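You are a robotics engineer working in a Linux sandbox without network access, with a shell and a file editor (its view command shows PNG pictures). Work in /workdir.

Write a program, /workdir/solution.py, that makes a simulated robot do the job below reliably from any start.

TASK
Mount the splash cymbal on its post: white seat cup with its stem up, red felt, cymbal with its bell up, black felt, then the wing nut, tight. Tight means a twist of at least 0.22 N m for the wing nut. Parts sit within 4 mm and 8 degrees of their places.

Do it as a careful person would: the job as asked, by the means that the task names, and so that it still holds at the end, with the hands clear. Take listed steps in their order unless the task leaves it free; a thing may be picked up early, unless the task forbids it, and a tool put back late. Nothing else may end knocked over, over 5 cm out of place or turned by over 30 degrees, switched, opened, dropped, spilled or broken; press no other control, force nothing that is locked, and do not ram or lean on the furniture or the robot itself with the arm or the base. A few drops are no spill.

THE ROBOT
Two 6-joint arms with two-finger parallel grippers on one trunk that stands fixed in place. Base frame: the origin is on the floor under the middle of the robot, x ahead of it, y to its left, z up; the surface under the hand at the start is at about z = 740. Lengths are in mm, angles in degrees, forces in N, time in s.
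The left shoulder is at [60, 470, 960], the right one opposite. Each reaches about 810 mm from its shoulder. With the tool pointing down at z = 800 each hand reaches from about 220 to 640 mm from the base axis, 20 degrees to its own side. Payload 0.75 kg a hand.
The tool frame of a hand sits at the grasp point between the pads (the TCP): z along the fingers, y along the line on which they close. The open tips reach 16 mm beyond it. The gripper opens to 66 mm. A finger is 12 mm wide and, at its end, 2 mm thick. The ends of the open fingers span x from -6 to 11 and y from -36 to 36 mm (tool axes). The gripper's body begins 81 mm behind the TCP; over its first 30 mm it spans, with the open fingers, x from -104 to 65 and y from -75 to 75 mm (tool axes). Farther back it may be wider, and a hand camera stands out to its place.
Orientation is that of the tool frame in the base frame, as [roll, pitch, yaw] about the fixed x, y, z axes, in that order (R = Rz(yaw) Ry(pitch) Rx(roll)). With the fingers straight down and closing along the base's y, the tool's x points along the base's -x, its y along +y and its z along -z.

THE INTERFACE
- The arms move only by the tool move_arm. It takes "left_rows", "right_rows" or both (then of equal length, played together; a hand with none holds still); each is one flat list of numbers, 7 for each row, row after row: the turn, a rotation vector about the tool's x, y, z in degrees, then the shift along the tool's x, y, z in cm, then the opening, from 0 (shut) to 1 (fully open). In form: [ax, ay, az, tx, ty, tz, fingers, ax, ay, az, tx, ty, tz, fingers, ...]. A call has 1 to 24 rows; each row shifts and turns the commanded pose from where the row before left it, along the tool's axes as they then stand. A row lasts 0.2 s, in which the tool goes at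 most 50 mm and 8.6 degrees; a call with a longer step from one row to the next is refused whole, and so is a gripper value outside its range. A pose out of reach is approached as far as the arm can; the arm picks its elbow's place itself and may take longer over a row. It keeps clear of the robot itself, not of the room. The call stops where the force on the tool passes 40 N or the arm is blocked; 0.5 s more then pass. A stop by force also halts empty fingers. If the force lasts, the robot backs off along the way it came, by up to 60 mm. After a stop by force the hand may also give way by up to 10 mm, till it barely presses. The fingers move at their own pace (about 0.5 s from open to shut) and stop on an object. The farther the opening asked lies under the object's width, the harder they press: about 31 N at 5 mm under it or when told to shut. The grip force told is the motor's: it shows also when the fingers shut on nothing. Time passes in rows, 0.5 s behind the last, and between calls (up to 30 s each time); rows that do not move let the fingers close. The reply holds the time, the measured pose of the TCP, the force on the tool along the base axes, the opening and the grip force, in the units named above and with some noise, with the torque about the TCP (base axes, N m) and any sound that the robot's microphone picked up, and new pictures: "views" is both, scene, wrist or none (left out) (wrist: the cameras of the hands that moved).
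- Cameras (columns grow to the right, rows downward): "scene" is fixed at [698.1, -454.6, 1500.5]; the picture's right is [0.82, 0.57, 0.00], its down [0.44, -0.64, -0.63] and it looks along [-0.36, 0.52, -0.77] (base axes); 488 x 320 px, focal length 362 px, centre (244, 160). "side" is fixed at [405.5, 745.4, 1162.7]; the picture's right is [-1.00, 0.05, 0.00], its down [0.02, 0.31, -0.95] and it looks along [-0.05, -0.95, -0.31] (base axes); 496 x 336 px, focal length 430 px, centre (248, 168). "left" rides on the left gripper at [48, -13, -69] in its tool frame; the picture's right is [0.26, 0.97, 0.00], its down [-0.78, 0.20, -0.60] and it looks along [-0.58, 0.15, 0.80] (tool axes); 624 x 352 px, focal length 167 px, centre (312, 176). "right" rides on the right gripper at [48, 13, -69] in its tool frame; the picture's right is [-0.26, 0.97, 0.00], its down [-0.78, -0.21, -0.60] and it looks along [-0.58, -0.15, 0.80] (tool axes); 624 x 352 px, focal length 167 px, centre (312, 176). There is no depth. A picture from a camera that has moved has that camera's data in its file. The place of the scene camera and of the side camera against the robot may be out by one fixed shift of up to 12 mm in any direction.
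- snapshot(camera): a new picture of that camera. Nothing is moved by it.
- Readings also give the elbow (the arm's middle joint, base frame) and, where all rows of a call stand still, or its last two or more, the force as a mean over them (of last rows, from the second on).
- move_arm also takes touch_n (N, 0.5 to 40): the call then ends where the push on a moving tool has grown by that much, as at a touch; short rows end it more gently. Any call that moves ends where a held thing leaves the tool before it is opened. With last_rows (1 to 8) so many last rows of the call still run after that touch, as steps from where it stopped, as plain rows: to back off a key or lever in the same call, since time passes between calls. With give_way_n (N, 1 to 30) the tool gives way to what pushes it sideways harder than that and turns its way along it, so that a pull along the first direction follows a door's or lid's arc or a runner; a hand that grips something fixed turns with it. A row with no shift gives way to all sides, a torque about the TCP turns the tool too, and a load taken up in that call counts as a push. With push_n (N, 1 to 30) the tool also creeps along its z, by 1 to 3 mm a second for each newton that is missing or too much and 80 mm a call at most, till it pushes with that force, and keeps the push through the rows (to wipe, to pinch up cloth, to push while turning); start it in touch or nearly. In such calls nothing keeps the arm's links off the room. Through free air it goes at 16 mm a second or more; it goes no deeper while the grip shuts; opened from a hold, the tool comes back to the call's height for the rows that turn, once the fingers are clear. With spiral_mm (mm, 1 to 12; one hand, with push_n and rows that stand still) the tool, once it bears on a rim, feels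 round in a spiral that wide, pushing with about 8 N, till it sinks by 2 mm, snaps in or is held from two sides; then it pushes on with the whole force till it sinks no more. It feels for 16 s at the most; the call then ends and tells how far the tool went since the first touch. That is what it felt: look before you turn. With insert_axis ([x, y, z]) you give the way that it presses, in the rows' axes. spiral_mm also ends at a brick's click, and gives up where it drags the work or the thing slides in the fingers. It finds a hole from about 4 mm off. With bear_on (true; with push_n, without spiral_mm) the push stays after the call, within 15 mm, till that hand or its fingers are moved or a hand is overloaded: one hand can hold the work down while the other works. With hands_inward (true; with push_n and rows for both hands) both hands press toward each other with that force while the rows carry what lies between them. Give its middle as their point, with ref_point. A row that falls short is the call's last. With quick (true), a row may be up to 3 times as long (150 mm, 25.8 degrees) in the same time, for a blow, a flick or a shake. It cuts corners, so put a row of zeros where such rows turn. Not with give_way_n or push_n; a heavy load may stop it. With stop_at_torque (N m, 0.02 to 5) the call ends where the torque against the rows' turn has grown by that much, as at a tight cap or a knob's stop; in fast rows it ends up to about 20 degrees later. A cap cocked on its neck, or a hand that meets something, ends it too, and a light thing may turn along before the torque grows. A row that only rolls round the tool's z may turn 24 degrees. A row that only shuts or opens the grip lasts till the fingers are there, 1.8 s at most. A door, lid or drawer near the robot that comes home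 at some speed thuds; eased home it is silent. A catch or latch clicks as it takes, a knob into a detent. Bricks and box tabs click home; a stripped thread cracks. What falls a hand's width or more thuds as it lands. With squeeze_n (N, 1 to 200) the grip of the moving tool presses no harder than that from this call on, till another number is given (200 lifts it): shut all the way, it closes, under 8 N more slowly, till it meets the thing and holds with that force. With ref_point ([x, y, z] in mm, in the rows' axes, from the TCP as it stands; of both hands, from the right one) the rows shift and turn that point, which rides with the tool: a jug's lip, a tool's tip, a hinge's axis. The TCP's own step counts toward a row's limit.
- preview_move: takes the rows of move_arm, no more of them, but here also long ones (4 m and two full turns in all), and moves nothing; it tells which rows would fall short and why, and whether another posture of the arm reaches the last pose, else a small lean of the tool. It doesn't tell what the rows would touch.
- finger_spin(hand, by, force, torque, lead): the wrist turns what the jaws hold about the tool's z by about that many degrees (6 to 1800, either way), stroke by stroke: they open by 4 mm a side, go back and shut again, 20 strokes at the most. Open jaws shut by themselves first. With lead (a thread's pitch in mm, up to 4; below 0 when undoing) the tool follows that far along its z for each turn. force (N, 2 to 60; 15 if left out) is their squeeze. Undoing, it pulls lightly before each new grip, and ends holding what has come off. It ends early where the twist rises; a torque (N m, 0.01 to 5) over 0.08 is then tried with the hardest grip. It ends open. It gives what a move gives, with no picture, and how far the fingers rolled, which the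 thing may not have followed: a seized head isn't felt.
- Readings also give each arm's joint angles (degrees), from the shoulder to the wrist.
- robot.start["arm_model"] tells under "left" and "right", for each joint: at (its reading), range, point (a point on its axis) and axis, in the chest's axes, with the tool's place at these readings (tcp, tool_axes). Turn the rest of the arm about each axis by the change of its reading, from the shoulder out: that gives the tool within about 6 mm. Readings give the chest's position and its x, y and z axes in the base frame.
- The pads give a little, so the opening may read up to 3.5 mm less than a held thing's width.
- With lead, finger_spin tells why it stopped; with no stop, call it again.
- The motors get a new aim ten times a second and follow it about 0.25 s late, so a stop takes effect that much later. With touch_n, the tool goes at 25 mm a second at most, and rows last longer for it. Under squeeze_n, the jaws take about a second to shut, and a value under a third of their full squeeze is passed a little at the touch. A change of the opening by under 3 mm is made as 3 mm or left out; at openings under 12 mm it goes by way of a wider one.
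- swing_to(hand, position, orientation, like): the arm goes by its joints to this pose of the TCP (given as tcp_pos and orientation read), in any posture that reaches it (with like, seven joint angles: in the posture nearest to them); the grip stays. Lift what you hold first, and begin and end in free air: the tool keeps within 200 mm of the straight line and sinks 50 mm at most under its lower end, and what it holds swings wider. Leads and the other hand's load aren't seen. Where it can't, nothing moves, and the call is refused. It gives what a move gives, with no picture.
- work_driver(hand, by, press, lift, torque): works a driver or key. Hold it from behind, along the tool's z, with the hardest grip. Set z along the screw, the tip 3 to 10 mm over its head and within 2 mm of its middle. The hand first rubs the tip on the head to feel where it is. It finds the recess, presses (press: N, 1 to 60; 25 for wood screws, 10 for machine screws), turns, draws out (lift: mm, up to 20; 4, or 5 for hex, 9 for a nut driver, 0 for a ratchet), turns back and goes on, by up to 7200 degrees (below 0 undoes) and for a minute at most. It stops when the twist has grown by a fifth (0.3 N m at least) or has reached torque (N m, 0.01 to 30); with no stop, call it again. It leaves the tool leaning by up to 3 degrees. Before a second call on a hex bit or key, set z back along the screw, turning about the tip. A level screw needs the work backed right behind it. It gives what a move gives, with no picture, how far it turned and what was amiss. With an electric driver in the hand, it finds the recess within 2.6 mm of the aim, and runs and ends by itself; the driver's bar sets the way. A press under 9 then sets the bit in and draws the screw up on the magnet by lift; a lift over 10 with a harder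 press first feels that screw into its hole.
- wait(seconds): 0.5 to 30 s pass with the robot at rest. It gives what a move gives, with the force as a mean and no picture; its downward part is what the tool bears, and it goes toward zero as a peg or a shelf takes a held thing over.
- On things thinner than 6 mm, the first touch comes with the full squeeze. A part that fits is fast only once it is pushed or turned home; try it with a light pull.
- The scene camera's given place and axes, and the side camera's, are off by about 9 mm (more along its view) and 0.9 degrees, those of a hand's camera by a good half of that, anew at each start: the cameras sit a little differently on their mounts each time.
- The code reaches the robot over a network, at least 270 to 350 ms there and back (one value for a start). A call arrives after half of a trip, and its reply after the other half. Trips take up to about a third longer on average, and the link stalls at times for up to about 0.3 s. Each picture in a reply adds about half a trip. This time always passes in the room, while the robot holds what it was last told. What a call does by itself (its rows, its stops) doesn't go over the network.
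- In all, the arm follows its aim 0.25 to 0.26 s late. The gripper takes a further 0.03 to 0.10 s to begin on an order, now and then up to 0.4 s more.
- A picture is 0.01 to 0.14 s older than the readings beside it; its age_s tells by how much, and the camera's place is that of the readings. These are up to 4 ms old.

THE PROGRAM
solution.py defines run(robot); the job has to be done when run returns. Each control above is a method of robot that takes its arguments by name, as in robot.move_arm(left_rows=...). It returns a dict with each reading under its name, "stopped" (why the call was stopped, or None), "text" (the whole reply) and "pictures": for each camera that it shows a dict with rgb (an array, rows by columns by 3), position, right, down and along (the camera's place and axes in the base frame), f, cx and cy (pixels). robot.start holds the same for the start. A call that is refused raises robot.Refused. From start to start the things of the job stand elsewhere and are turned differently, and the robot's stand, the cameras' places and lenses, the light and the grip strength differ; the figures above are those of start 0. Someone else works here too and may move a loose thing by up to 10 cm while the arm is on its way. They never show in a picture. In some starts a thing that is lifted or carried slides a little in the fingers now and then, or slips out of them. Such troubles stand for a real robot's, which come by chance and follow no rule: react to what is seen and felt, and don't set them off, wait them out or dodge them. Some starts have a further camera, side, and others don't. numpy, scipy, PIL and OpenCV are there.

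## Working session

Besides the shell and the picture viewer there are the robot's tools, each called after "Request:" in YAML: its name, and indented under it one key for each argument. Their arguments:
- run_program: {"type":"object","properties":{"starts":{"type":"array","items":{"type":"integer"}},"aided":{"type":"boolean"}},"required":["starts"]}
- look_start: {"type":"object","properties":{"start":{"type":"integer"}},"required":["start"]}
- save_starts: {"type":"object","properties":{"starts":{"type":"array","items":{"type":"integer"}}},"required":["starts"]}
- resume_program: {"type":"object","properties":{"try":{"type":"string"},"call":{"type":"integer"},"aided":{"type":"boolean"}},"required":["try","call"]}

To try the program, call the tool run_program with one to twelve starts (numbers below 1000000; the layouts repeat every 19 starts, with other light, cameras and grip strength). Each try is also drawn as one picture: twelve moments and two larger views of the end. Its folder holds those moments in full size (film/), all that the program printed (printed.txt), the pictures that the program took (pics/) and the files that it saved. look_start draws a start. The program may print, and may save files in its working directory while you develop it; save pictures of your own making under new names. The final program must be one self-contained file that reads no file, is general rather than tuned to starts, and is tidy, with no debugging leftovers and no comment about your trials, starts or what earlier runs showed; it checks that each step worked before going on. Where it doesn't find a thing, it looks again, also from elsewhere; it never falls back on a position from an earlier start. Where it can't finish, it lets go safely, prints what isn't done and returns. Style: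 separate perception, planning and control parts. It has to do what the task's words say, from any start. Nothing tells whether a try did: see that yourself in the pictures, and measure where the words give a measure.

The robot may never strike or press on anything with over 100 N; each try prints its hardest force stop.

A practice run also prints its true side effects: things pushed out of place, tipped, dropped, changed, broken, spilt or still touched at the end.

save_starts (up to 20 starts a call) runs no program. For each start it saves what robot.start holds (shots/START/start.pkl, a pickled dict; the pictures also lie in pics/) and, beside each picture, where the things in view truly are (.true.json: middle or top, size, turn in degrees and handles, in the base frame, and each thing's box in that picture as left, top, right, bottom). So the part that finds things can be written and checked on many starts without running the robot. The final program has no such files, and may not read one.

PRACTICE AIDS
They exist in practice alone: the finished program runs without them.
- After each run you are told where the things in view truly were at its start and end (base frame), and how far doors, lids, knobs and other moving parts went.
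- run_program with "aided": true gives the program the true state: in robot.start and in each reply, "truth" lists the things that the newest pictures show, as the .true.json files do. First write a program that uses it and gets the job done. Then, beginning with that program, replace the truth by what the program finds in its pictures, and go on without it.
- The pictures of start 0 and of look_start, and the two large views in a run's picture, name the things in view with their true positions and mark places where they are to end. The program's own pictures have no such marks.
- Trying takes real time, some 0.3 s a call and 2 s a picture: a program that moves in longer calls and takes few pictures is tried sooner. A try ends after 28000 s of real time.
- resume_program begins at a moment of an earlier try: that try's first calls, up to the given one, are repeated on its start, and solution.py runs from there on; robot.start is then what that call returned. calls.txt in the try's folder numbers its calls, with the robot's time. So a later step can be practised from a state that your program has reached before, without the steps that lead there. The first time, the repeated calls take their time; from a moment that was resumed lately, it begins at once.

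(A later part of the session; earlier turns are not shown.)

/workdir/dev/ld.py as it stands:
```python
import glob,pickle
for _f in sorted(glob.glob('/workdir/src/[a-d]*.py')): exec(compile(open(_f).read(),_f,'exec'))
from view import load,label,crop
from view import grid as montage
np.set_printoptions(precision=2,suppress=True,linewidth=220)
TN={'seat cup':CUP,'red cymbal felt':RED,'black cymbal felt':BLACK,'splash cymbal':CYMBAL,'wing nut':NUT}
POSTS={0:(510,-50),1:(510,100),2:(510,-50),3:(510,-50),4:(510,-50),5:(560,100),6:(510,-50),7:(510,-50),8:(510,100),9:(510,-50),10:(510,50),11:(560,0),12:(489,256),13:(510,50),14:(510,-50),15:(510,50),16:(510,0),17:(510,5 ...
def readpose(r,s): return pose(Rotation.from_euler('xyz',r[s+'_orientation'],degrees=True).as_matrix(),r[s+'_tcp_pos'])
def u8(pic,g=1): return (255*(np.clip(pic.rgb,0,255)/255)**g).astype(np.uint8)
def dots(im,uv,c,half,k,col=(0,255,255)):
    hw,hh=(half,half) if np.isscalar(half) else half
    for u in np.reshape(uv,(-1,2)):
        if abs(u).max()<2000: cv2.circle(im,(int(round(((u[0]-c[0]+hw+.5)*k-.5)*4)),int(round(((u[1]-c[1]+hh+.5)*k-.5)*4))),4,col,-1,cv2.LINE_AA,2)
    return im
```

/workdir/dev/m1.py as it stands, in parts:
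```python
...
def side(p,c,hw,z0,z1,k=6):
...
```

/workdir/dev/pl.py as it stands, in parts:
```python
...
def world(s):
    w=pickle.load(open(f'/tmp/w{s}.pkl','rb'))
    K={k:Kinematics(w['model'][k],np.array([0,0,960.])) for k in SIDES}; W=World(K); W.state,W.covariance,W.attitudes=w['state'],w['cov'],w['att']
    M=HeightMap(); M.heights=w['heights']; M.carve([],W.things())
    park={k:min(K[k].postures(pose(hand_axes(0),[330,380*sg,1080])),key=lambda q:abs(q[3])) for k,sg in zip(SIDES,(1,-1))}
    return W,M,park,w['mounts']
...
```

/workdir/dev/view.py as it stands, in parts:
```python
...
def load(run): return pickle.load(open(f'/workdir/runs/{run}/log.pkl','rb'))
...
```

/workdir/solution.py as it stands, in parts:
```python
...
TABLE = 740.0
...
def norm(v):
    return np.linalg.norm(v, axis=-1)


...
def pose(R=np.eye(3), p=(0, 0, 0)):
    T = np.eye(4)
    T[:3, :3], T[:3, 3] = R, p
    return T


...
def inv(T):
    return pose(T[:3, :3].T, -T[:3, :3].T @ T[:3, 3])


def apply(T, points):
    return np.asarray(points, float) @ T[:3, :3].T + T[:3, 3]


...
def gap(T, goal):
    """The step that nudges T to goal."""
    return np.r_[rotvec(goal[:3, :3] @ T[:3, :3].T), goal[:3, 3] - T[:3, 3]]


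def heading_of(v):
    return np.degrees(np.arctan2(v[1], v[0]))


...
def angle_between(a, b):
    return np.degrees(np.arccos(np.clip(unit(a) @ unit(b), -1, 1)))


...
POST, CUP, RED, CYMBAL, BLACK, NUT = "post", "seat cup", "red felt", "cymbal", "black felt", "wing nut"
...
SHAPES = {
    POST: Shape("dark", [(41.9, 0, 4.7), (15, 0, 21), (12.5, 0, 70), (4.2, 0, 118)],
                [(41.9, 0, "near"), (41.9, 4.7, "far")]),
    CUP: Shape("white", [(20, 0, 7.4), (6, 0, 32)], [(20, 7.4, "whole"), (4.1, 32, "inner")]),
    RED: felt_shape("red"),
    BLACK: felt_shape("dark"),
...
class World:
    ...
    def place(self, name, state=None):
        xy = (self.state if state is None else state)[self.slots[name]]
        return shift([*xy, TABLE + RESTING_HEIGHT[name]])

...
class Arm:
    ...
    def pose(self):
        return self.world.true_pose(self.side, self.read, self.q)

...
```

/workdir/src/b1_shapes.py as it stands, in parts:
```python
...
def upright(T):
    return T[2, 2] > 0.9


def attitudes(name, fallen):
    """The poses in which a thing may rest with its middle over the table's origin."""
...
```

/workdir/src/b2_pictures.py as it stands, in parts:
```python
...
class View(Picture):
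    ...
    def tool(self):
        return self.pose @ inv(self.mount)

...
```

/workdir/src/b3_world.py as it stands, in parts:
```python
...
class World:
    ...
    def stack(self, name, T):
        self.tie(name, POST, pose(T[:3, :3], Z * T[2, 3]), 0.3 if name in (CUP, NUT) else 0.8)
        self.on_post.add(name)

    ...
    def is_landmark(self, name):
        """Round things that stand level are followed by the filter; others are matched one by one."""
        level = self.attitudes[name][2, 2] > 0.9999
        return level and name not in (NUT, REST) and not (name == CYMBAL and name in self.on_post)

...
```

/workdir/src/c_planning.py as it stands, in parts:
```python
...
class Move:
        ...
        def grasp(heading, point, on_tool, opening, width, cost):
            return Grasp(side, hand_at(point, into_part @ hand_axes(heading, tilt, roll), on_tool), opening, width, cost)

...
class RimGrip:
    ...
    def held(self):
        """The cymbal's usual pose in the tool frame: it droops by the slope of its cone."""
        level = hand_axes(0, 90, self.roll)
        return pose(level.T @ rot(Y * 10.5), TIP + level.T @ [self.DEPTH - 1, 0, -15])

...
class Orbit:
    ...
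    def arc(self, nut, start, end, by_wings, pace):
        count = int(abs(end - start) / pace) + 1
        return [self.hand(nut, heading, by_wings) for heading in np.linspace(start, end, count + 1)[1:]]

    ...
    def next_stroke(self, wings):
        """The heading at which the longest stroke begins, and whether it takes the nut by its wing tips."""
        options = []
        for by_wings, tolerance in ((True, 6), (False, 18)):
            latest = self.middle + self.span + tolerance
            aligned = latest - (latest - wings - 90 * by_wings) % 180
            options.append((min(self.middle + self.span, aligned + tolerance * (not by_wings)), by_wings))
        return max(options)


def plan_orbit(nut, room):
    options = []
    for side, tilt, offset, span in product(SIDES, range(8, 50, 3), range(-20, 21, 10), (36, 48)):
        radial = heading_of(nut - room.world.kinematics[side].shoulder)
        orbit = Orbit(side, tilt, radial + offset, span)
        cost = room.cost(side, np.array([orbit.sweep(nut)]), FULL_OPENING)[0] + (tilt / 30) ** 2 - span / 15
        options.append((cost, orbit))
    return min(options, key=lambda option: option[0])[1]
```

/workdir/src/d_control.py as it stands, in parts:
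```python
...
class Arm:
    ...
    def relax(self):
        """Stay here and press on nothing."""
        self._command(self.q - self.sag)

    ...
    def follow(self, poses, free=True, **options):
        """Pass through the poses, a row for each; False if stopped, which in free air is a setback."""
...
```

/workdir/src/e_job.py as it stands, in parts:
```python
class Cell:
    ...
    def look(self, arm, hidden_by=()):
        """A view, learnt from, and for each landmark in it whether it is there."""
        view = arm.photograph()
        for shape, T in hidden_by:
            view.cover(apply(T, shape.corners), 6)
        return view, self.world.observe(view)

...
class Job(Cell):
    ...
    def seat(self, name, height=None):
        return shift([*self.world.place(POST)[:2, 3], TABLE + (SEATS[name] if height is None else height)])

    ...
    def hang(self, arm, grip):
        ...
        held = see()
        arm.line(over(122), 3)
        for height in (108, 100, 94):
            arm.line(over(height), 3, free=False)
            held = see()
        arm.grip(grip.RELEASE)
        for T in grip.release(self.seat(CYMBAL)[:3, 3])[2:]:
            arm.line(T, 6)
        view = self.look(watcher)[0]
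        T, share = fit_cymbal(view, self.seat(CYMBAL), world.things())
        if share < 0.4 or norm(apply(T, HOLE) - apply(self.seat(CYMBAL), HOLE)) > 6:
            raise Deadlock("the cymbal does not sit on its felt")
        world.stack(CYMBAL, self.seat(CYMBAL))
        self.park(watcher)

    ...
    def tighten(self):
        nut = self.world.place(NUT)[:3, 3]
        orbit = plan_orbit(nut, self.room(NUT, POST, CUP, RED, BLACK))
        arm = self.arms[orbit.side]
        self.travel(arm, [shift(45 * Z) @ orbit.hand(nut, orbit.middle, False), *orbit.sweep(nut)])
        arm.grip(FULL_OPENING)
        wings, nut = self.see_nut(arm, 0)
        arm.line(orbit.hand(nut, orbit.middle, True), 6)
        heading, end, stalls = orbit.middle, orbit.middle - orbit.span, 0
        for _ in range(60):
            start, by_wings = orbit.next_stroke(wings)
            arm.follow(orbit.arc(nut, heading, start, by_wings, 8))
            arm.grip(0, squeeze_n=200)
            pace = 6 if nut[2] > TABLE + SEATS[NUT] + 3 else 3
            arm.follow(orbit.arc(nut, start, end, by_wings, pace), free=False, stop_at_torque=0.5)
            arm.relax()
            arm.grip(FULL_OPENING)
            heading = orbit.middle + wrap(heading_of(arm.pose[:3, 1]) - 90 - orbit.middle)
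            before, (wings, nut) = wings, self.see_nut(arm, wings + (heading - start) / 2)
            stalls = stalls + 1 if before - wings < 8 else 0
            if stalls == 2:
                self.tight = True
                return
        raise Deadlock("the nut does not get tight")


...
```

```bash
cd /workdir; sed -i 's/TIP + level.T @ \[self.DEPTH - 1, 0, -15\]/TIP + level.T @ [self.DEPTH - 1.5, 0, -16.5]/' src/c_planning.py; ls runs/023_start38/pics | head -8; head -5 runs/023_start38/calls.txt | cut -c1-200; df -h /workdir | tail -1; du -sh runs; cat dev/view.py
mv dev/harness.py dev/harness_old.py
cat > dev/harness.py <<'EOF'


# ---- dev harness
import pickle, builtins, traceback, os
np.set_printoptions(precision=1,suppress=True,linewidth=220)
_f=open('dev.txt','w'); _S={}
def dbg(*a): builtins.print(f"#{_S['r'].n}",*a,file=_f,flush=True)
def print(*a): builtins.print(*a); dbg('PRINT',*a)
TN={'seat cup':CUP,'red cymbal felt':RED,'black cymbal felt':BLACK,'splash cymbal':CYMBAL,'wing nut':NUT}
VIEWS=[]; SNAPS=[]
class Spy:
    def __init__(s,robot): s.r=robot; s.start=robot.start; s.Refused=robot.Refused; s.n=0; s.t=0; s.truth={}; s.calls=[]; s._tr(robot.start)
    def _tr(s,r):
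        for t in r.get('truth') or []: s.truth[TN.get(t['name'],t['name'])]=dict(t,n=s.n)
    def __getattr__(s,name):
        def f(**k):
            try: r=getattr(s.r,name)(**k)
            except s.Refused as e: dbg('REFUSED',name,str(e)[:200]); raise
            s.n+=1; s.t=r.get('t',s.t); s._tr(r); s.last=r
            s.calls.append((name,k,{a:b for a,b in r.items() if a!='pictures'}))
            extra=[l[:150] for l in r.get('text','').split('\n') if l and not l.startswith(('left_','right_','t:','chest','picture','left joints','right joints','stops so far','stopped in'))]
            if name!='snapshot' and (extra or r.get('stopped')): dbg('  !',name,(r.get('stopped') or '')[:90],*extra)
            return r
        return f
def tru(name):
    t=_S['r'].truth.get(name)
    return '' if t is None or t['n']!=_S['r'].n else f"true {np.array(t['centre']).astype(int)} y{t['yaw']:.0f} t{t['tilt']:.0f} z{t['foot_top_z'][0]-TABLE:.0f}"
def dp(name,T): return f"{apply(T,SHAPES[name].middle)} y{heading_of(T[:3,0]):.0f} t{angle_between(T[:3,2],Z):.0f}"
def hook(owner,name,after=None,before=None):
    old=getattr(owner,name) if owner else globals()[name]
    def new(*a,**k):
        if before: before(*a,**k)
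        r=old(*a,**k)
        if after: after(r,*a,**k)
        return r
    setattr(owner,name,new) if owner else globals().__setitem__(name,new)
def _view(v,arm):
    VIEWS.append(dict(n=_S['r'].n,v=v,fits=[],truth=dict(_S['r'].truth)))
hook(Arm,'photograph',_view)
def _obs(there,W,v):
    e=[e for e in VIEWS if e.get('v') is v][0]; e.update(things={n:W.place(n) for n in W.attitudes},there=dict(there),on=set(W.on_post))
    dbg('  look',v.side[0],v.tool[:3,3].round(),'corr',gap(_S['T0'],v.tool)[3:],''.join({CYMBAL:'y'}.get(k,k[0] if k!=CUP else 'c').upper() if x else {CYMBAL:'y'}.get(k,k[0] if k!=CUP else 'c') for k,x in there.items()))
hook(World,'observe',_obs,lambda W,v:_S.update(T0=W.aim(v).tool))
def _fit(name,T): VIEWS[-1]['fits'].append((name,T))
hook(World,'find',lambda r,W,n,*a,**k: dbg('find',n,r and dp(n,W.place(n)),tru(n)))
hook(None,'rest_match',lambda r,p,n,*a: _S.__setitem__('sc',_S.get('sc',[])+[r and round(r.score,2)]))
hook(World,'recognise',lambda r,W,n,*a: (dbg('recognise',n,_S['sc'],r and dp(n,W.place(n)),tru(n)),r and _fit(n,W.place(n))),lambda *a:_S.update(sc=[]))
hook(None,'fit_in_hand',lambda r,v,sh,E,o: (lambda n:(dbg('  hand',n,f'{r[1]:.2f}','d',gap(inv(v.tool)@E,inv(v.tool)@r[0]),dp(n,r[0]),tru(n),'op',v.opening),_fit(n,r[0])))(_S['j'].load.name))
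hook(None,'fit_cymbal',lambda r,v,E,o: (dbg('  cymbal',f'{r[1]:.2f}','d',gap(E,r[0]),dp(CYMBAL,r[0]),tru(CYMBAL)),_fit(CYMBAL,r[0])))
hook(None,'find_on_post',lambda r,n,v,s,o: (dbg('  onpost',n,r and f'{r.score:.2f} {gap(s,r.pose)[3:]} y{heading_of(r.pose[:3,0]):.0f} t{angle_between(r.pose[:3,2],Z):.0f}',tru(n)),r and _fit(n,r.pose)))
def _plan(m,name,*a):
    T=m.start@m.grasp.hand; G=m.goal@m.grasp.hand
    dbg('PLAN',name,m.grasp.side,f"{m.cost:.0f} w{m.grasp.width} t{angle_between(T[:3,2],-Z):.0f} h{heading_of(T[:3,2]):.0f} at {m.start[:2,3]} ->",'post' if m.mounts else (m.goal[:2,3],'up' if upright(m.goal) else 'lie'),f"t{angle_between(G[:3,2],-Z):.0f} h{heading_of(G[:3,2]):.0f}",'post',_S['j'].world.place(POST)[:2,3])
hook(None,'plan_part',_plan)
hook(None,'plan_cymbal',lambda g,*a: dbg('PLAN',g)); hook(None,'plan_orbit',lambda g,*a: dbg('PLAN',g))
def _follow(r,a,poses,free=True,**k):
    m=gap(poses[-1],a.pose)
    if not free or norm(m[3:])>4: dbg('  move',a.side[0],'' if free else 'contact',a.pose[:3,3],'miss',m,'F',a.force,*(('M',round(a.torque[2],2),'op',a.opening) if k else ()))
hook(Arm,'follow',_follow)
hook(Arm,'grip',lambda r,a,o,**k: o==0 and dbg('  grip',a.opening))
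hook(Arm,'seek',lambda r,a,*x: dbg('  seek',a.pose[:3,3]))
hook(Job,'__init__',lambda r,j,robot:_S.update(j=j))
hook(Room,'route',lambda r,*a: len(r)>1 and dbg('  route',len(r)))
_run=run
def run(robot):
    robot=_S['r']=Spy(robot)
    try: _run(robot)
    except Exception: dbg(traceback.format_exc()); builtins.print('CRASH',traceback.format_exc()[-300:])
    finally:
        dbg('END t',robot.t); j=_S['j']
        for e in VIEWS:
            v=e.pop('v'); e.update(side=v.side,read=v.read,q=v.q,opening=v.opening,mount=v.mount,pose=v.pose,f=v.f,centre=v.centre)
        pickle.dump(dict(views=VIEWS,calls=robot.calls,model=robot.start['arm_model'],state=j.world.state,cov=j.world.covariance,heights=j.height_map.heights),open('log.pkl','wb'))
EOF
cat > mk.sh <<'EOF'
#!/bin/bash
# usage: mk.sh [extra files]; "final" leaves out the harness
cd /workdir; if [ "$1" = final ]; then cat src/[a-e]*.py > solution.py; else cat src/[a-e]*.py dev/harness.py "$@" > solution.py; fi; python -m py_compile solution.py && rm -rf __pycache__
EOF
sed -i 's/\[a-d\]\*/[a-e]*/' dev/ld.py; ./mk.sh
```

```text
000_left.json
000_left.png
000_right.json
000_right.png
000_scene.json
000_scene.png
000_side.json
000_side.png
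1 0.4 s snapshot
2 0.9 s snapshot
3 1.4 s snapshot
4 2.0 s snapshot
5 4.0 s swing_to
/dev/vda        252G  3.4G   78G   5% /
1.7G	runs
import pickle,cv2,numpy as np,sys
def load(run): return pickle.load(open(f'/workdir/runs/{run}/log.pkl','rb'))
def grid(ims,cols,name='v/a.png',scale=1):
    ims=[cv2.resize(i,None,fx=scale,fy=scale,interpolation=cv2.INTER_CUBIC if scale>=1 else cv2.INTER_AREA) if scale!=1 else i for i in ims]
    h=max(i.shape[0] for i in ims); w=max(i.shape[1] for i in ims)
    ims=[np.pad(i,((0,h-i.shape[0]),(0,w-i.shape[1]),(0,0))) for i in ims]
    while len(ims)%cols: ims.append(ims[0]*0)
    cv2.imwrite('/workdir/'+name,np.vstack([np.hstack(ims[i:i+cols]) for i in range(0,len(ims),cols)])[:,:,::-1])
def label(im,t,s=0.6):
    im=np.ascontiguousarray(im).copy(); cv2.putText(im,str(t),(4,18),0,s,(0,0,0),3);cv2.putText(im,str(t),(4,18),0,s,(255,255,0),1); return im
def proj(p,X):
    X=np.asarray(X,float)-p['position']; d=X@p['along']
    return np.stack([p['cx']+p['f']*(X@p['right'])/d,p['cy']+p['f']*(X@p['down'])/d],-1)
def crop(im,c,half,k):
    hw,hh=(half,half) if np.isscalar(half) else half
    M=np.array([[k,0,k*(hw-c[0]+.5)-.5],[0,k,k*(hh-c[1]+.5)-.5]],float)
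    return cv2.warpAffine(im,M,(int(2*hw*k),int(2*hh*k)),flags=cv2.INTER_CUBIC)
```

Request:
run_program:
  starts: [10]
  aided: true

```text
start 10: the program ran to its end; ended at 508 s after 290 calls; force stops 0; side effects: none; picture: runs/025_start10/film.png
truly, at the start (base frame, mm): seat cup middle [475.0, -29.0, 756.0], turned -168.0 degrees; red cymbal felt middle [437.0, -123.0, 746.0], turned 44.0 degrees; splash cymbal middle [386.0, 237.0, 794.0], turned -105.0 degrees; black cymbal felt middle [518.0, -148.0, 746.0], turned -63.0 degrees; wing nut middle [357.0, -26.0, 750.0], turned 26.0 degrees; cymbal rest middle [386.0, 237.0, 775.0], turned -105.0 degrees; brass base plate middle [450.0, -365.0, 761.0], turned -90.0 degrees; pickup cover middle [555.0, -365.0, 748.0], turned -93.0 degrees
truly, at the end (base frame, mm): seat cup middle [510.0, 50.0, 826.0], turned -130.0 degrees; red cymbal felt middle [510.0, 50.0, 824.0], turned 93.0 degrees; splash cymbal middle [510.0, 51.0, 822.0], turned -118.0 degrees; black cymbal felt middle [509.0, 51.0, 838.0], turned -84.0 degrees; wing nut middle [510.0, 50.0, 861.0], turned 21.0 degrees; white spacer middle [430.0, -505.0, 747.0], turned -90.0 degrees; brass base plate middle [450.0, -365.0, 761.0], turned -90.0 degrees; cymbal rest middle [386.0, 236.0, 775.0], turned -105.0 degrees; pickup cover middle [555.0, -365.0, 748.0], turned -93.0 degrees
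```

```bash
cd /workdir; cat > d.sh <<'EOF'
#!/bin/bash
# compact dev log of the newest run (or the given one)
r=${1:+$(ls -d /workdir/runs/*$1 | tail -1)}; r=${r:-$(ls -d /workdir/runs/* | tail -1)}; sed 's/  */ /g; s/\[ /[/g; s/ \]/]/g; s/\. / /g; s/\.\]/]/g; s/; the commanded pose.*//' $r/dev.txt
EOF
./d.sh; cat runs/025_start10/printed.txt
```

```text
#26 find post [504 63.1 742.3] y0 t0 
#26 find cymbal [379.3 245.8 793.7] y0 t0 true [386 237 794] y-105 t0 z44
#26 find red felt [426.4 -121.5 746] y-0 t0 true [437 -123 746] y44 t0 z0
#26 find black felt [510.3 -144.8 746] y-0 t0 true [518 -148 746] y-63 t0 z0
#26 find seat cup [467.6 -25 756] y-0 t0 true [475 -29 756] y-168 t0 z0
#26 look l [360 300 1058] corr [1.4 0.4 3.1] PY
#26 look l [396 130 1050] corr [-4.8 -1.6 -2.1] PYRBC
#26 look l [399 86 1043] corr [2.5 -1.6 -0.9] PYC
#26 look l [469 136 1047] corr [-0 -0.4 -0.3] PYRBC
#26 look l [400 87 1047] corr [0.1 0.3 0.1] PRBC
#26 look l [329 -25 1046] corr [-0.2 -1.9 0.2] PYRBC
#26 look r [362 -306 1057] corr [2.8 -6.7 8.3] PRBC
#26 look r [405 -129 1052] corr [1.4 7.1 -5.3] PYRBC
#26 look r [404 -90 1044] corr [-0.2 0.6 1.6] PRBC
#26 look r [475 -139 1049] corr [-0 0.4 0.2] PYRBC
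#26 look r [404 -91 1046] corr [0.3 -0.5 -0.1] PYRBC
#26 look r [339 22 1044] corr [-0.1 1.6 -0.7] PYRBC
#26 find wing nut [362.1 -26.6 750.5] y24 t90 true [357 -26 750] y26 t90 z0
#30 look l [353 -6 845] corr [1.2 -1.1 -1.6] PYRC
#30 recognise wing nut [np.float64(0.27), np.float64(0.54)] [361.7 -26.9 750.5] y25 t90 true [357 -26 750] y26 t90 z0
#30 PLAN wing nut right 6 w45.5 t26 h115 at [356.4 -15.6] -> (array([325 , -2.2]), 'up') t54 h90 post [517 48.6]
#34 look r [358 -58 906] corr [1.8 1.3 -0.6] PR
#34 recognise wing nut [np.float64(0.56)] [362.6 -26.9 750.5] y26 t90 true [357 -26 750] y26 t90 z0
#36 look r [371 -40 808] corr [0.2 0.6 0.2] PRB
#36 recognise wing nut [np.float64(0.54)] [362 -27.1 750.5] y23 t90 true [357 -26 750] y26 t90 z0
#38 look r [369 -42 773] corr [0.1 0.1 -0.3] PR
#38 recognise wing nut [np.float64(0.6)] [362.3 -26.7 750.5] y25 t90 true [357 -26 750] y26 t90 z0
#39 move r contact [368.4 -40 758.9] miss [0.3 0 -0.4 -0.5 1 -0.1] F [-2.5 -2.9 1.9]
#40 grip 45.8
#42 look r [368 -41 796] corr [-0.1 0.1 0] PR
#42 hand wing nut 0.70 d [2.3 -0.6 1.6 -0.2 -0.2 1.1] [361.7 -27.9 786.5] y25 t89 true [357 -27 787] y26 t90 z37 op 45.8
#46 move r contact [325.9 -4.6 772.7] miss [0.4 0.3 -0 0.6 1.9 1.6] F [-2.2 -4.2 4.1]
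#52 look l [315 22 849] corr [-0.2 0.4 -0.3] PYC
#52 recognise wing nut [np.float64(0.5), np.float64(0.24)] [327.5 -3.2 752.5] y5 t0 true [323 -2 753] y-176 t0 z0
#52 PLAN wing nut left 0 w20 t22 h5 at [327.5 -3.2] -> post t22 h-50 post [516.2 48.4]
#52 PLAN black felt right 1 w33 t39 h-20 at [523.4 -151.8] -> post t39 h30 post [516.2 48.4]
#52 PLAN seat cup right 1 w37 t34 h10 at [481.4 -31.1] -> post t34 h50 post [516.2 48.4]
#56 look r [460 -47 903] corr [-0.8 -0.2 -0.6] PRBC
#58 look r [478 -33 805] corr [-0 0.3 -0.2] PRBC
#59 move r [475.6 -34.9 769.3] miss [-0.5 0.6 -0.3 -1 -2.8 -4.6] F [-1.5 -4.1 1]
#60 look r [476 -35 769] corr [0 0.1 -0.3] PRBC
#61 move r contact [478 -32 759.7] miss [-0 -0.2 -0 1.4 0 0.7] F [-2.8 -3 1.7]
#62 grip 37.1
#64 look r [478 -33 797] corr [-0 0.1 0.2] PRB
#64 hand seat cup 0.67 d [0.5 -0.2 -0.5 -0.2 -0.3 -1] [481.1 -32.5 793.8] y10 t1 true [475 -31 793] y-168 t0 z37 op 37.1
#68 look r [515 45 890] corr [0.7 -0.1 0.9] PY
#68 hand seat cup 0.74 d [-0.4 -0.2 0.5 0.3 -0.1 -0.2] [516.4 47 887.5] y50 t1 true [510 49 887] y-129 t1 z130 op 37.1
#70 move r contact [514.6 46.5 872.5] miss [0.2 -0 0 0.6 0.2 0.8] F [1 0.7 1.1]
#71 look r [514 46 872] corr [-0 0.2 -0] PY
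#71 hand seat cup 0.74 d [0.1 -0 -0.2 0 0 -0] [516.2 47.8 869.1] y50 t0 true [510 50 868] y-129 t0 z112 op 37.1
#72 move r contact [514.2 46.9 858.1] miss [0.3 -0.2 0.1 0.3 0.6 1.3] F [0.4 1.4 2.4]
#73 move r contact [513.3 46.8 831.7] miss [0.2 -0.2 0.2 -0.7 0.5 1.9] F [1.1 0.7 0.5]
#75 move r [510 43 901.1] miss [-0.4 -0.2 -0.2 0.3 0.6 -4] F [0.4 0.3 -1.8]
#76 look r [510 42 901] corr [-0 -0.2 -0.2] PY
#76 onpost seat cup 0.77 [0.2 0 0.2] y-1 t1 true [510 50 826] y-129 t0 z70
#76 PLAN red felt right 1 w33 t34 h0 at [441.5 -126.4] -> post t34 h50 post [515.6 47.7]
#79 look r [419 -142 915] corr [-1.4 -1 -0.9] PRBC
#81 look r [438 -126 811] corr [0.2 0.2 0.3] PRB
#83 look r [437 -124 774] corr [-0 0.3 -0.2] PRB
#84 move r contact [437.1 -124.3 761.5] miss [0.4 -0.2 -0 0.2 2.2 1.3] F [-0.9 -1.9 1.6]
#85 grip 33.3
#87 look r [437 -127 800] corr [0 0 -0.1] P
#87 hand red felt 0.95 d [-0.2 0.4 -0.1 -1 -0.4 -0.6] [442.4 -127.9 785.5] y-0 t1 true [437 -125 785] y43 t0 z39 op 32.8
#91 look r [515 44 891] corr [0.2 0.6 0.3] PYC
#91 hand red felt 0.89 d [-0.9 -0.4 0 0.1 0.1 -0.2] [517.9 47.4 876.5] y50 t1 true [512 49 876] y93 t1 z130 op 32.8
#93 move r contact [510.4 44.6 866.4] miss [-0 -0.2 0.2 -1.5 0.4 -1] F [0.6 0.7 1.6]
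#94 look r [511 44 865] corr [0.3 -0 0.1] PYc
#94 hand red felt 0.90 d [0 0.4 -0.2 0.1 0.1 -0.2] [514.2 47.1 851] y50 t0 true [508 49 851] y92 t1 z105 op 32.8
#95 move r contact [511.9 46.2 862.7] miss [0.4 -0.3 0.1 -0.2 2 4.4] F [-0.4 0.4 6.8]
#96 move r contact [512.2 44.3 841.6] miss [0.2 -0.2 -0.2 0.1 0.1 2.7] F [-1.2 -1.7 1.5]
#98 move r [510.3 41.8 901] miss [-0.3 0.1 0.2 -0.1 -0.7 -4] F [-0.9 0.8 -1.9]
#99 look r [510 41 901] corr [-0 -0.5 -0.1] PYc
#99 onpost red felt 0.87 [-0.6 -0.9 0.5] y-2 t1 true [509 49 824] y92 t0 z78
#99 PLAN RimGrip(side='left', roll=-90, taking=-65, placing=-80, cost=np.float64(6.568277198308565))
#103 look l [343 259 978] corr [-0.2 1.2 -0.2] PYBcR
#103 recognise cymbal [np.float64(0.94)] [391.5 236.6 793.8] y-0 t0 true [386 237 794] y-105 t0 z44
#106 look l [345 348 904] corr [1.2 0 0.4] PYBCR
#108 look l [347 342 817] corr [0.8 0.2 0.9] PYBcR
#110 look l [351 333 792] corr [0.3 0.2 -0] YBCR
#111 move l contact [370.8 293.4 797.5] miss [-0.1 -0.8 -0 2.3 0.8 4.2] F [-2.1 0.4 -1.2]
#112 grip 12.2
#113 move l contact [369.2 293.6 810.1] miss [-0 -0.1 0.2 1.1 0.2 -0.1] F [-1 -0.8 3.4]
#114 grip 1.4
#116 move l [504.3 108.7 908.8] miss [0.7 0.9 -0.3 -3.4 0.6 -9.2] F [-3.6 1.1 0.6]
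#118 look r [429 6 981] corr [-0.5 0.1 0.2] PB
#118 cymbal 0.77 d [0.2 1.7 0 1.4 -6 2.1] [513.1 41.8 903.2] y-81 t12 true [508 45 902] y-119 t12 z130
#119 move l [505.4 116.1 863.4] miss [0.3 0.4 0.1 -0.9 0.4 -4.7] F [-2.6 1.1 -0.6]
#120 look r [429 7 981] corr [-0.1 0.1 0.1] PB
#120 cymbal 0.80 d [-0.2 0 0 -1 0.6 0] [513.2 49.9 857.5] y-81 t12 true [508 53 856] y-119 t12 z84
#122 move l contact [508.5 115.2 843.3] miss [-0.1 0 0.2 1.2 0.2 -0.8] F [-3.8 1 0.8]
#123 look r [429 8 981] corr [-0 0 0] B
#123 cymbal 0.78 d [0.1 0.3 -0 1.2 -0.4 0] [517.7 48.5 837.8] y-81 t12 true [513 52 837] y-118 t12 z65
#124 move l contact [507.7 115 838.9] miss [-0.7 -0.1 0.2 1.8 -0.5 2.9] F [-2.1 0.4 5]
#125 look r [429 8 981] corr [-0 0 0] B
#125 cymbal 0.82 d [-1.8 -0.3 0 0.4 -0.4 0.9] [517.4 48.2 835.2] y-81 t10 true [512 51 834] y-117 t10 z67
#126 move l contact [508.3 113.6 837] miss [-0.9 -0.5 0 2.7 -1.6 8] F [-5.1 2.4 7.6]
#127 look r [429 8 981] corr [-0 0.1 0] B
#127 cymbal 0.81 d [-1.7 -0.1 0 0.2 -0.1 1.6] [517.9 47 835.2] y-81 t8 true [513 50 834] y-118 t8 z70
#131 look r [429 9 980] corr [0 0.1 0] pBcr
#131 cymbal 0.91 d [-0.2 0.6 -0 -0.1 0.1 1.5] [515.7 47 823] y-0 t1 true [511 50 822] y-118 t0 z72
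#132 PLAN black felt right 1 w33 t34 h70 at [523.1 -153.1] -> post t34 h50 post [515.8 46.9]
#136 look r [504 -173 907] corr [0.6 -1.7 -0.4] PB
#138 look r [523 -158 808] corr [0.6 0.3 -0.1] PB
#140 look r [522 -158 774] corr [-0 0 -0.2] PB
#141 move r contact [521.6 -157.3 759.7] miss [-0.1 -0.3 0.1 0.2 -0 -0.6] F [-1.6 -2.1 2]
#142 grip 35.4
#144 look r [521 -158 797] corr [-0.1 0.1 0.1] 
#144 hand black felt 0.92 d [-0 -0.2 0.1 -0.9 -0.5 0.9] [523.4 -153.1 783.1] y70 t0 true [517 -151 783] y-63 t0 z37 op 35.4
#148 look r [511 42 889] corr [-0.3 0.4 0.3] 
#148 hand black felt 0.83 d [-0.2 -0.1 -0.1 0.2 0.1 -0.3] [514.8 45.6 874.9] y50 t0 true [507 48 875] y-83 t1 z129 op 34.5
#149 move r [510.7 42.1 877.3] miss [-0.7 0.5 0 -1.2 -1.2 -4.6] F [-4.3 -5.3 -0.1]
#150 move r contact [511 43.3 862.3] miss [0 0.3 0 -0.9 0 -4.5] F [1.5 0.5 1]
#151 look r [511 43 862] corr [-0 0 0] 
#151 hand black felt 0.90 d [-0.1 -0.1 -0.2 0 0 -0] [515 46.5 847.8] y50 t0 true [508 49 848] y-84 t0 z102 op 34.5
#152 move r contact [513.5 45 863.8] miss [0.6 -0.6 -0.1 1.6 1.7 5.9] F [-0.8 -0.7 1]
#153 move r contact [512.2 44.3 856.3] miss [0.6 -0.3 0.2 0.2 1 3.4] F [0.7 0.8 2.4]
#156 look r [511 44 902] corr [-0 0 0] 
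#156 onpost black felt 0.81 [-0.6 0.2 0] y-1 t1 true [509 51 838] y-84 t0 z92
#156 PLAN wing nut left 0 w20 t22 h5 at [327.5 -3.2] -> post t22 h-50 post [515.8 47]
#160 look l [313 15 909] corr [-0.2 -0.3 -0.1] PB
#160 recognise wing nut [np.float64(0.52)] [327.3 -4.4 752.5] y4 t0 true [323 -2 753] y-176 t0 z0
#162 look l [325 -3 810] corr [-0.1 -0.2 -0.3] PB
#162 recognise wing nut [np.float64(0.47)] [327 -4.7 752.5] y5 t0 true [323 -2 753] y-176 t0 z0
#164 look l [325 -5 775] corr [-0.1 -0.3 0.3] PB
#164 recognise wing nut [np.float64(0.44)] [327.2 -4.4 752.5] y4 t0 true [323 -2 753] y-176 t0 z0
#165 move l contact [326.3 -6.8 761.3] miss [-0.5 -0.2 0.1 1 -2.2 0.4] F [0.8 -0.7 0.7]
#166 grip 20.0
#168 look l [325 -7 798] corr [0 0.1 -0] PB
#168 hand wing nut 0.76 d [-0.2 0.5 -0.2 -0.7 0.2 -1.2] [326.6 -6.9 790.7] y5 t1 true [323 -5 791] y-175 t0 z38 op 20.0
#172 look l [517 48 894] corr [1.5 -0.5 0] B
#172 hand wing nut 0.65 d [0.6 -0 -0.2 2.8 -0.1 7.1] [518.3 46.3 879.5] y-50 t0 true [513 49 879] y130 t1 z126 op 20.0
#174 move l contact [516.2 46 887.1] miss [-0.3 -1 -0.5 1.7 -2.4 6.7] F [1.2 0.3 9.9]
#175 ! move_arm stopped in row 4 (left hand): it sank and bears again, or is held from two sides; the comm the left tool went since the first touch: [-2.1, 1.4, -6.1]
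#176 seek [514.3 47.4 881.2]
#177 look l [515 49 881] corr [-0.1 -0.1 -0.1] B
#177 hand wing nut 0.70 d [0.4 -0 0.5 1.2 -0.1 1] [515.6 47.9 864.5] y-51 t0 true [510 50 864] y128 t0 z111 op 20.0
#180 look l [514 49 903] corr [0 0.2 0.1] B
#180 onpost wing nut 0.45 [-0.7 0.7 9.2] y128 t0 true [510 50 864] y128 t0 z111
#180 PLAN Orbit(side='left', tilt=29, middle=np.float64(-32.86230588973645), span=36)
#183 look l [513 51 921] corr [-0.2 0.1 0.1] B
#183 onpost wing nut 0.43 [-0.6 1.1 9.1] y129 t1 true [510 50 864] y128 t0 z111
#186 grip 20.9
#187 move l contact [513.3 49.5 876.3] miss [0 -0.4 -0.1 -1 -1 0.3] F [-3.6 2.5 -0.4] M 0.08 op 20.9
#190 look l [515 51 876] corr [0.1 -0.6 0] B
#190 onpost wing nut 0.40 [-0.8 1.3 9.1] y94 t1 true [510 50 864] y93 t0 z111
#192 grip 45.8
#193 move l contact [513.6 48.3 881.3] miss [0.1 -0.5 -0.5 -1.4 -0.5 -1.2] F [-3.5 2.4 -0.3] M 0.1 op 45.8
#196 look l [514 49 881] corr [0.1 0.2 -0.1] B
#196 onpost wing nut 0.50 [-0.2 0.1 8.1] y19 t1 true [510 50 864] y19 t0 z111
#198 grip 20.9
#199 move l contact [512.8 51.2 873.2] miss [0.3 -0.1 -0.6 -1.5 0.6 -1.9] F [-6.7 4.1 0.4] M 0.06 op 20.9
#202 look l [513 52 873] corr [0 -0.1 -0.1] B
#202 onpost wing nut 0.47 [-0.8 1.3 8.6] y124 t2 true [510 50 864] y-55 t0 z111
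#204 grip 20.9
#205 move l contact [513.6 49 874.1] miss [-0 -0.2 -0.3 -0.6 -1.6 -1.5] F [-0.1 -1.1 0] M 0.09 op 20.9
#208 look l [514 49 874] corr [0 -0 -0.1] B
#208 onpost wing nut 0.44 [-0.3 0.7 8.1] y94 t1 true [510 50 863] y-87 t0 z111
#210 grip 45.8
#211 move l contact [514.2 48.4 880.6] miss [0.6 -0.1 -0.9 -0.7 -0.4 -1] F [-10.2 5.9 0.9] M 0.03 op 45.8
#214 look l [515 49 880] corr [-0.1 0.1 -0.1] B
#214 onpost wing nut 0.52 [-0.2 0.3 7.6] y19 t1 true [510 50 863] y-161 t0 z110
#216 grip 20.6
#217 move l contact [513.4 49.2 874.4] miss [0.2 -0.3 -0.2 -0.8 -1.4 -0.1] F [-6.7 4.4 0.2] M 0.09 op 20.6
#220 look l [515 51 874] corr [-0 -0.1 0.1] B
#220 onpost wing nut 0.45 [0.4 -0.4 6.7] y123 t1 true [510 50 863] y123 t0 z110
#222 grip 20.9
#223 move l contact [513.5 48.7 872.7] miss [-0.2 -0.4 -0.4 -0.8 -1.9 -0.9] F [-0.4 -1.6 -0.2] M 0.09 op 20.9
#226 look l [515 50 872] corr [0.1 -0.1 0] B
#226 onpost wing nut 0.47 [0.5 -0.1 6.9] y93 t1 true [510 50 863] y92 t0 z110
#228 grip 45.8
#229 move l contact [514 48 880.3] miss [0 -0.4 -0.5 -0.9 -0.9 -0] F [-5.3 3.5 0.2] M 0.04 op 45.8
#232 look l [514 49 880] corr [0 0.1 -0] B
#232 onpost wing nut 0.51 [-0.3 0.2 7] y18 t1 true [510 50 863] y18 t0 z110
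#234 grip 20.9
#235 move l contact [513.4 49.1 875] miss [-0 -0.5 -0.3 -0.8 -1.5 1.1] F [-4.6 2.9 0.9] M 0.05 op 20.9
#238 look l [514 51 875] corr [-0 -0.2 0.1] B
#238 onpost wing nut 0.50 [-0.8 0.9 7.2] y125 t1 true [510 50 862] y-54 t0 z110
#240 grip 20.9
#241 move l contact [513.7 48.6 874.9] miss [-0.1 -0.4 0 -0.5 -2 0.8] F [-4.6 1.8 -0.7] M 0.08 op 20.9
#244 look l [515 50 874] corr [-0.1 0 -0.1] B
#244 onpost wing nut 0.39 [-0.6 0.8 7.1] y95 t1 true [510 50 862] y-86 t0 z109
#246 grip 45.8
#247 move l contact [514.1 47.4 880.2] miss [0.3 -0.4 0.2 -0.8 -1.4 -0.3] F [-4.3 1.6 0] M 0.09 op 45.8
#250 look l [515 49 880] corr [0.1 0.2 -0.1] B
#250 onpost wing nut 0.48 [-0.2 0.1 6.2] y21 t1 true [510 50 862] y-159 t0 z109
#252 grip 45.8
#253 move l contact [514.1 47.9 879.3] miss [0.2 -0.1 -0.2 -0.7 -0.9 -0.3] F [-0.9 0.9 -1] M 0.06 op 45.8
#256 look l [515 49 879] corr [-0.2 -0.2 0.2] B
#256 onpost wing nut 0.49 [-0.2 0 6] y21 t0 true [510 50 862] y-159 t0 z109
#258 grip 20.9
#259 move l contact [513.2 50.3 871.9] miss [0.3 -0.1 -0.2 -1 -0.3 -1] F [-6.7 4.7 -0.4] M 0.08 op 20.9
#262 look l [513 52 872] corr [0.1 -0.1 -0] B
#262 onpost wing nut 0.39 [-0.3 0.2 6.2] y126 t1 true [510 50 862] y128 t0 z109
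#264 grip 20.9
#265 move l contact [513.5 48.9 871.4] miss [0.1 -0.2 -0.1 -0.6 -1.6 -1.7] F [-1.4 -0.8 -0.2] M 0.09 op 20.9
#268 look l [514 50 871] corr [0 -0.1 -0] B
#268 onpost wing nut 0.36 [0.7 -0.2 5.6] y95 t2 true [510 50 862] y95 t0 z109
#270 grip 45.8
#271 move l contact [514 47.3 879.3] miss [0.1 -0.4 -0.2 -0.8 -1.5 0.3] F [-3.5 2.6 1] M 0.04 op 45.8
#274 look l [515 49 879] corr [0.1 0.1 0] B
#274 onpost wing nut 0.46 [-0.3 -0.1 5.6] y22 t1 true [510 50 861] y22 t0 z109
#276 grip 45.8
#277 move l contact [514.5 47 879.9] miss [-0.1 -0.2 0.1 -0.4 -1.8 0.9] F [-1.4 -0.4 1.1] M 0.04 op 45.8
#280 look l [516 48 880] corr [-0.1 0 -0.1] B
#280 onpost wing nut 0.48 [-0.1 0.1 5.6] y22 t1 true [510 50 861] y22 t0 z109
#282 grip 45.8
#283 move l contact [513.8 48.3 878.1] miss [0.3 -0.1 -0.1 -1 -0.5 -1] F [-1.4 -0.2 -3.6] M 0.1 op 45.8
#286 look l [514 50 878] corr [-0.2 -0.1 -0.1] B
#286 onpost wing nut 0.47 [-0.3 0 5.7] y22 t1 true [510 50 861] y21 t0 z109
#290 END t 507.8
```

```bash
cd /workdir; python - <<'EOF'
p='src/c_planning.py'; s=open(p).read()
s=s.replace('''        for by_wings, tolerance in ((True, 6), (False, 18)):
            latest = self.middle + self.span + tolerance
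            aligned = latest - (latest - wings - 90 * by_wings) % 180
            options.append((min(self.middle + self.span, aligned + tolerance * (not by_wings)), by_wings))
''','''        for by_wings, lead, lag in ((True, 8, 0), (False, 35, 18)):
            first = self.middle + self.span
            aligned = first + lead - (first + lead - wings - 90 * by_wings) % 180
            options.append((min(first, aligned + lag), by_wings))
''').replace("(36, 48)","(37, 46)")
open(p,'w').write(s)
p='src/b3_world.py'; s=open(p).read()
s=s.replace('''        level = self.attitudes[name][2, 2] > 0.9999
        return level and name not in (NUT, REST) and not (name == CYMBAL and name in self.on_post)''','''        return self.attitudes[name][2, 2] > 0.9999 and name not in (NUT, REST)''')
open(p,'w').write(s)
p='src/e_job.py'; s=open(p).read()
s=s.replace('''        view = self.look(watcher)[0]
        T, share''','''        view = self.look(watcher, [(shape, self.seat(CYMBAL))])[0]
        T, share''')
s=s.replace("        world.stack(CYMBAL, self.seat(CYMBAL))\n","        world.stack(CYMBAL, self.seat(CYMBAL) if angle_between(T[:3, 2], Z) < 2.5 else T)\n")
s=s.replace('''            arm.follow(orbit.arc(nut, start, end, by_wings, pace), free=False, stop_at_torque=0.5)
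            arm.relax()
''','''            if not arm.follow(orbit.arc(nut, start, end, by_wings, pace), free=False, stop_at_torque=0.5):
                arm.relax()
''')
open(p,'w').write(s)
p='dev/harness.py'; s=open(p).read()
s=s.replace("r and round(r.score,2)","r and round(float(r.score),2)")
open(p,'w').write(s)
EOF
./mk.sh
```

```text
(no output)
```

Request:
run_program:
  starts: [10,0,2,5]
  aided: true

```text
start 10: the program ran to its end; ended at 764 s after 357 calls; force stops 0; side effects: none; picture: runs/026_start10/film.png
truly, at the start (base frame, mm): seat cup middle [475.0, -29.0, 756.0], turned -168.0 degrees; red cymbal felt middle [437.0, -123.0, 746.0], turned 44.0 degrees; splash cymbal middle [386.0, 237.0, 794.0], turned -105.0 degrees; black cymbal felt middle [518.0, -148.0, 746.0], turned -63.0 degrees; wing nut middle [357.0, -26.0, 750.0], turned 26.0 degrees; cymbal rest middle [386.0, 237.0, 775.0], turned -105.0 degrees; brass base plate middle [450.0, -365.0, 761.0], turned -90.0 degrees; pickup cover middle [555.0, -365.0, 748.0], turned -93.0 degrees
truly, at the end (base frame, mm): seat cup middle [510.0, 50.0, 826.0], turned -131.0 degrees; red cymbal felt middle [509.0, 49.0, 824.0], turned 92.0 degrees; splash cymbal middle [510.0, 50.0, 822.0], turned -116.0 degrees; black cymbal felt middle [509.0, 49.0, 838.0], turned -84.0 degrees; wing nut middle [510.0, 50.0, 856.0], turned -85.0 degrees; white spacer middle [430.0, -505.0, 747.0], turned -90.0 degrees; brass base plate middle [450.0, -365.0, 761.0], turned -90.0 degrees; cymbal rest middle [387.0, 237.0, 775.0], turned -105.0 degrees; pickup cover middle [555.0, -365.0, 748.0], turned -93.0 degrees

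start 0: the program ran to its end; ended at 496 s after 284 calls; force stops 0; side effects: none; picture: runs/026_start0/film.png
truly, at the start (base frame, mm): seat cup middle [368.0, -63.0, 756.0], turned -102.0 degrees; red cymbal felt middle [554.0, -228.0, 746.0], turned -51.0 degrees; splash cymbal middle [466.0, 162.0, 794.0], turned -100.0 degrees; black cymbal felt middle [462.0, -162.0, 746.0], turned 18.0 degrees; wing nut middle [621.0, -116.0, 750.0], turned -157.0 degrees; cymbal rest middle [466.0, 162.0, 775.0], turned -100.0 degrees
truly, at the end (base frame, mm): seat cup middle [368.0, -63.0, 756.0], turned -102.0 degrees; red cymbal felt middle [554.0, -228.0, 746.0], turned -51.0 degrees; splash cymbal middle [466.0, 162.0, 794.0], turned -100.0 degrees; black cymbal felt middle [462.0, -162.0, 746.0], turned 18.0 degrees; wing nut middle [375.0, -178.0, 753.0], turned -90.0 degrees; brass base plate middle [450.0, -465.0, 761.0], turned -90.0 degrees; white spacer middle [430.0, -605.0, 747.0], turned -90.0 degrees; pickup cover middle [555.0, -465.0, 748.0], turned -93.0 degrees
wing nut: a swing was refused; trying again
wing nut: a swing was refused; trying again
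wing nut: a swing was refused; trying again
wing nut: a swing was refused; trying again
wing nut: a swing was refused; trying again
wing nut: a swing was refused; trying again
Stopped: the wing nut could not be handled. Not done: seat cup not mounted, red felt not mounted, cymbal not mounted, black felt not mounted, wing nut not mounted, wing nut not tight.

start 2: the program ran to its end; ended at 103 s after 59 calls; force stops 0; side effects: none; picture: runs/026_start2/film.png
truly, at the start (base frame, mm): seat cup middle [382.0, -41.0, 756.0], turned 104.0 degrees; red cymbal felt middle [390.0, -314.0, 746.0], turned 42.0 degrees; splash cymbal middle [383.0, 144.0, 794.0], turned -109.0 degrees; black cymbal felt middle [423.0, -121.0, 746.0], turned 49.0 degrees; wing nut middle [608.0, -98.0, 750.0], turned -62.0 degrees; cymbal rest middle [383.0, 144.0, 775.0], turned -109.0 degrees; brass base plate middle [450.0, -465.0, 761.0], turned -90.0 degrees
truly, at the end (base frame, mm): seat cup middle [382.0, -41.0, 756.0], turned 104.0 degrees; red cymbal felt middle [390.0, -314.0, 746.0], turned 42.0 degrees; splash cymbal middle [383.0, 144.0, 794.0], turned -109.0 degrees; black cymbal felt middle [423.0, -121.0, 746.0], turned 49.0 degrees; wing nut middle [608.0, -98.0, 750.0], turned -62.0 degrees; brass base plate middle [450.0, -465.0, 761.0], turned -90.0 degrees; white spacer middle [430.0, -605.0, 747.0], turned -90.0 degrees; pickup cover middle [555.0, -465.0, 748.0], turned -93.0 degrees
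truly, parts that move: teal tape mailer tuck flap turns from 90 (shut) to 0 (open) degrees: -0 at the start, -0 to -0 on the way, -0 at the end; teal tape mailer lid turns from 90 (shut) to 0 (open) degrees: -0 at the start, -0 to -0 on the way, -0 at the end; teal tape mailer right lid wing turns from 90 (shut) to 0 (open) degrees: 0 at the start, 0 to 0 on the way, 0 at the end; teal tape mailer right back ear turns from 90 (shut) to 0 (open) degrees: 0 at the start, 0 to 0 on the way, 0 at the end
wing nut: the wing nut is no longer where it was; trying again
wing nut: the wing nut is no longer where it was; trying again
Stopped: the wing nut lies where no hand can take it. Not done: seat cup not mounted, red felt not mounted, cymbal not mounted, black felt not mounted, wing nut not mounted, wing nut not tight.

start 5: the program ran to its end; ended at 832 s after 404 calls; force stops 0; side effects: none; picture: runs/026_start5/film.png
truly, at the start (base frame, mm): seat cup middle [457.0, 167.0, 756.0], turned -30.0 degrees; red cymbal felt middle [537.0, -55.0, 746.0], turned -101.0 degrees; splash cymbal middle [501.0, 327.0, 794.0], turned -87.0 degrees; black cymbal felt middle [447.0, 44.0, 746.0], turned 51.0 degrees; wing nut middle [560.0, 163.0, 750.0], turned -52.0 degrees; cymbal rest middle [501.0, 327.0, 775.0], turned -87.0 degrees
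truly, at the end (base frame, mm): seat cup middle [559.0, 100.0, 826.0], turned -32.0 degrees; red cymbal felt middle [560.0, 100.0, 824.0], turned -50.0 degrees; splash cymbal middle [559.0, 101.0, 822.0], turned -87.0 degrees; black cymbal felt middle [559.0, 100.0, 837.0], turned -9.0 degrees; wing nut middle [560.0, 100.0, 856.0], turned -20.0 degrees; cymbal rest middle [501.0, 327.0, 775.0], turned -87.0 degrees; brass base plate middle [500.0, -315.0, 761.0], turned -90.0 degrees; plate rest middle [500.0, -315.0, 747.0], turned -90.0 degrees
wing nut: the wing nut is no longer where it was; trying again
```

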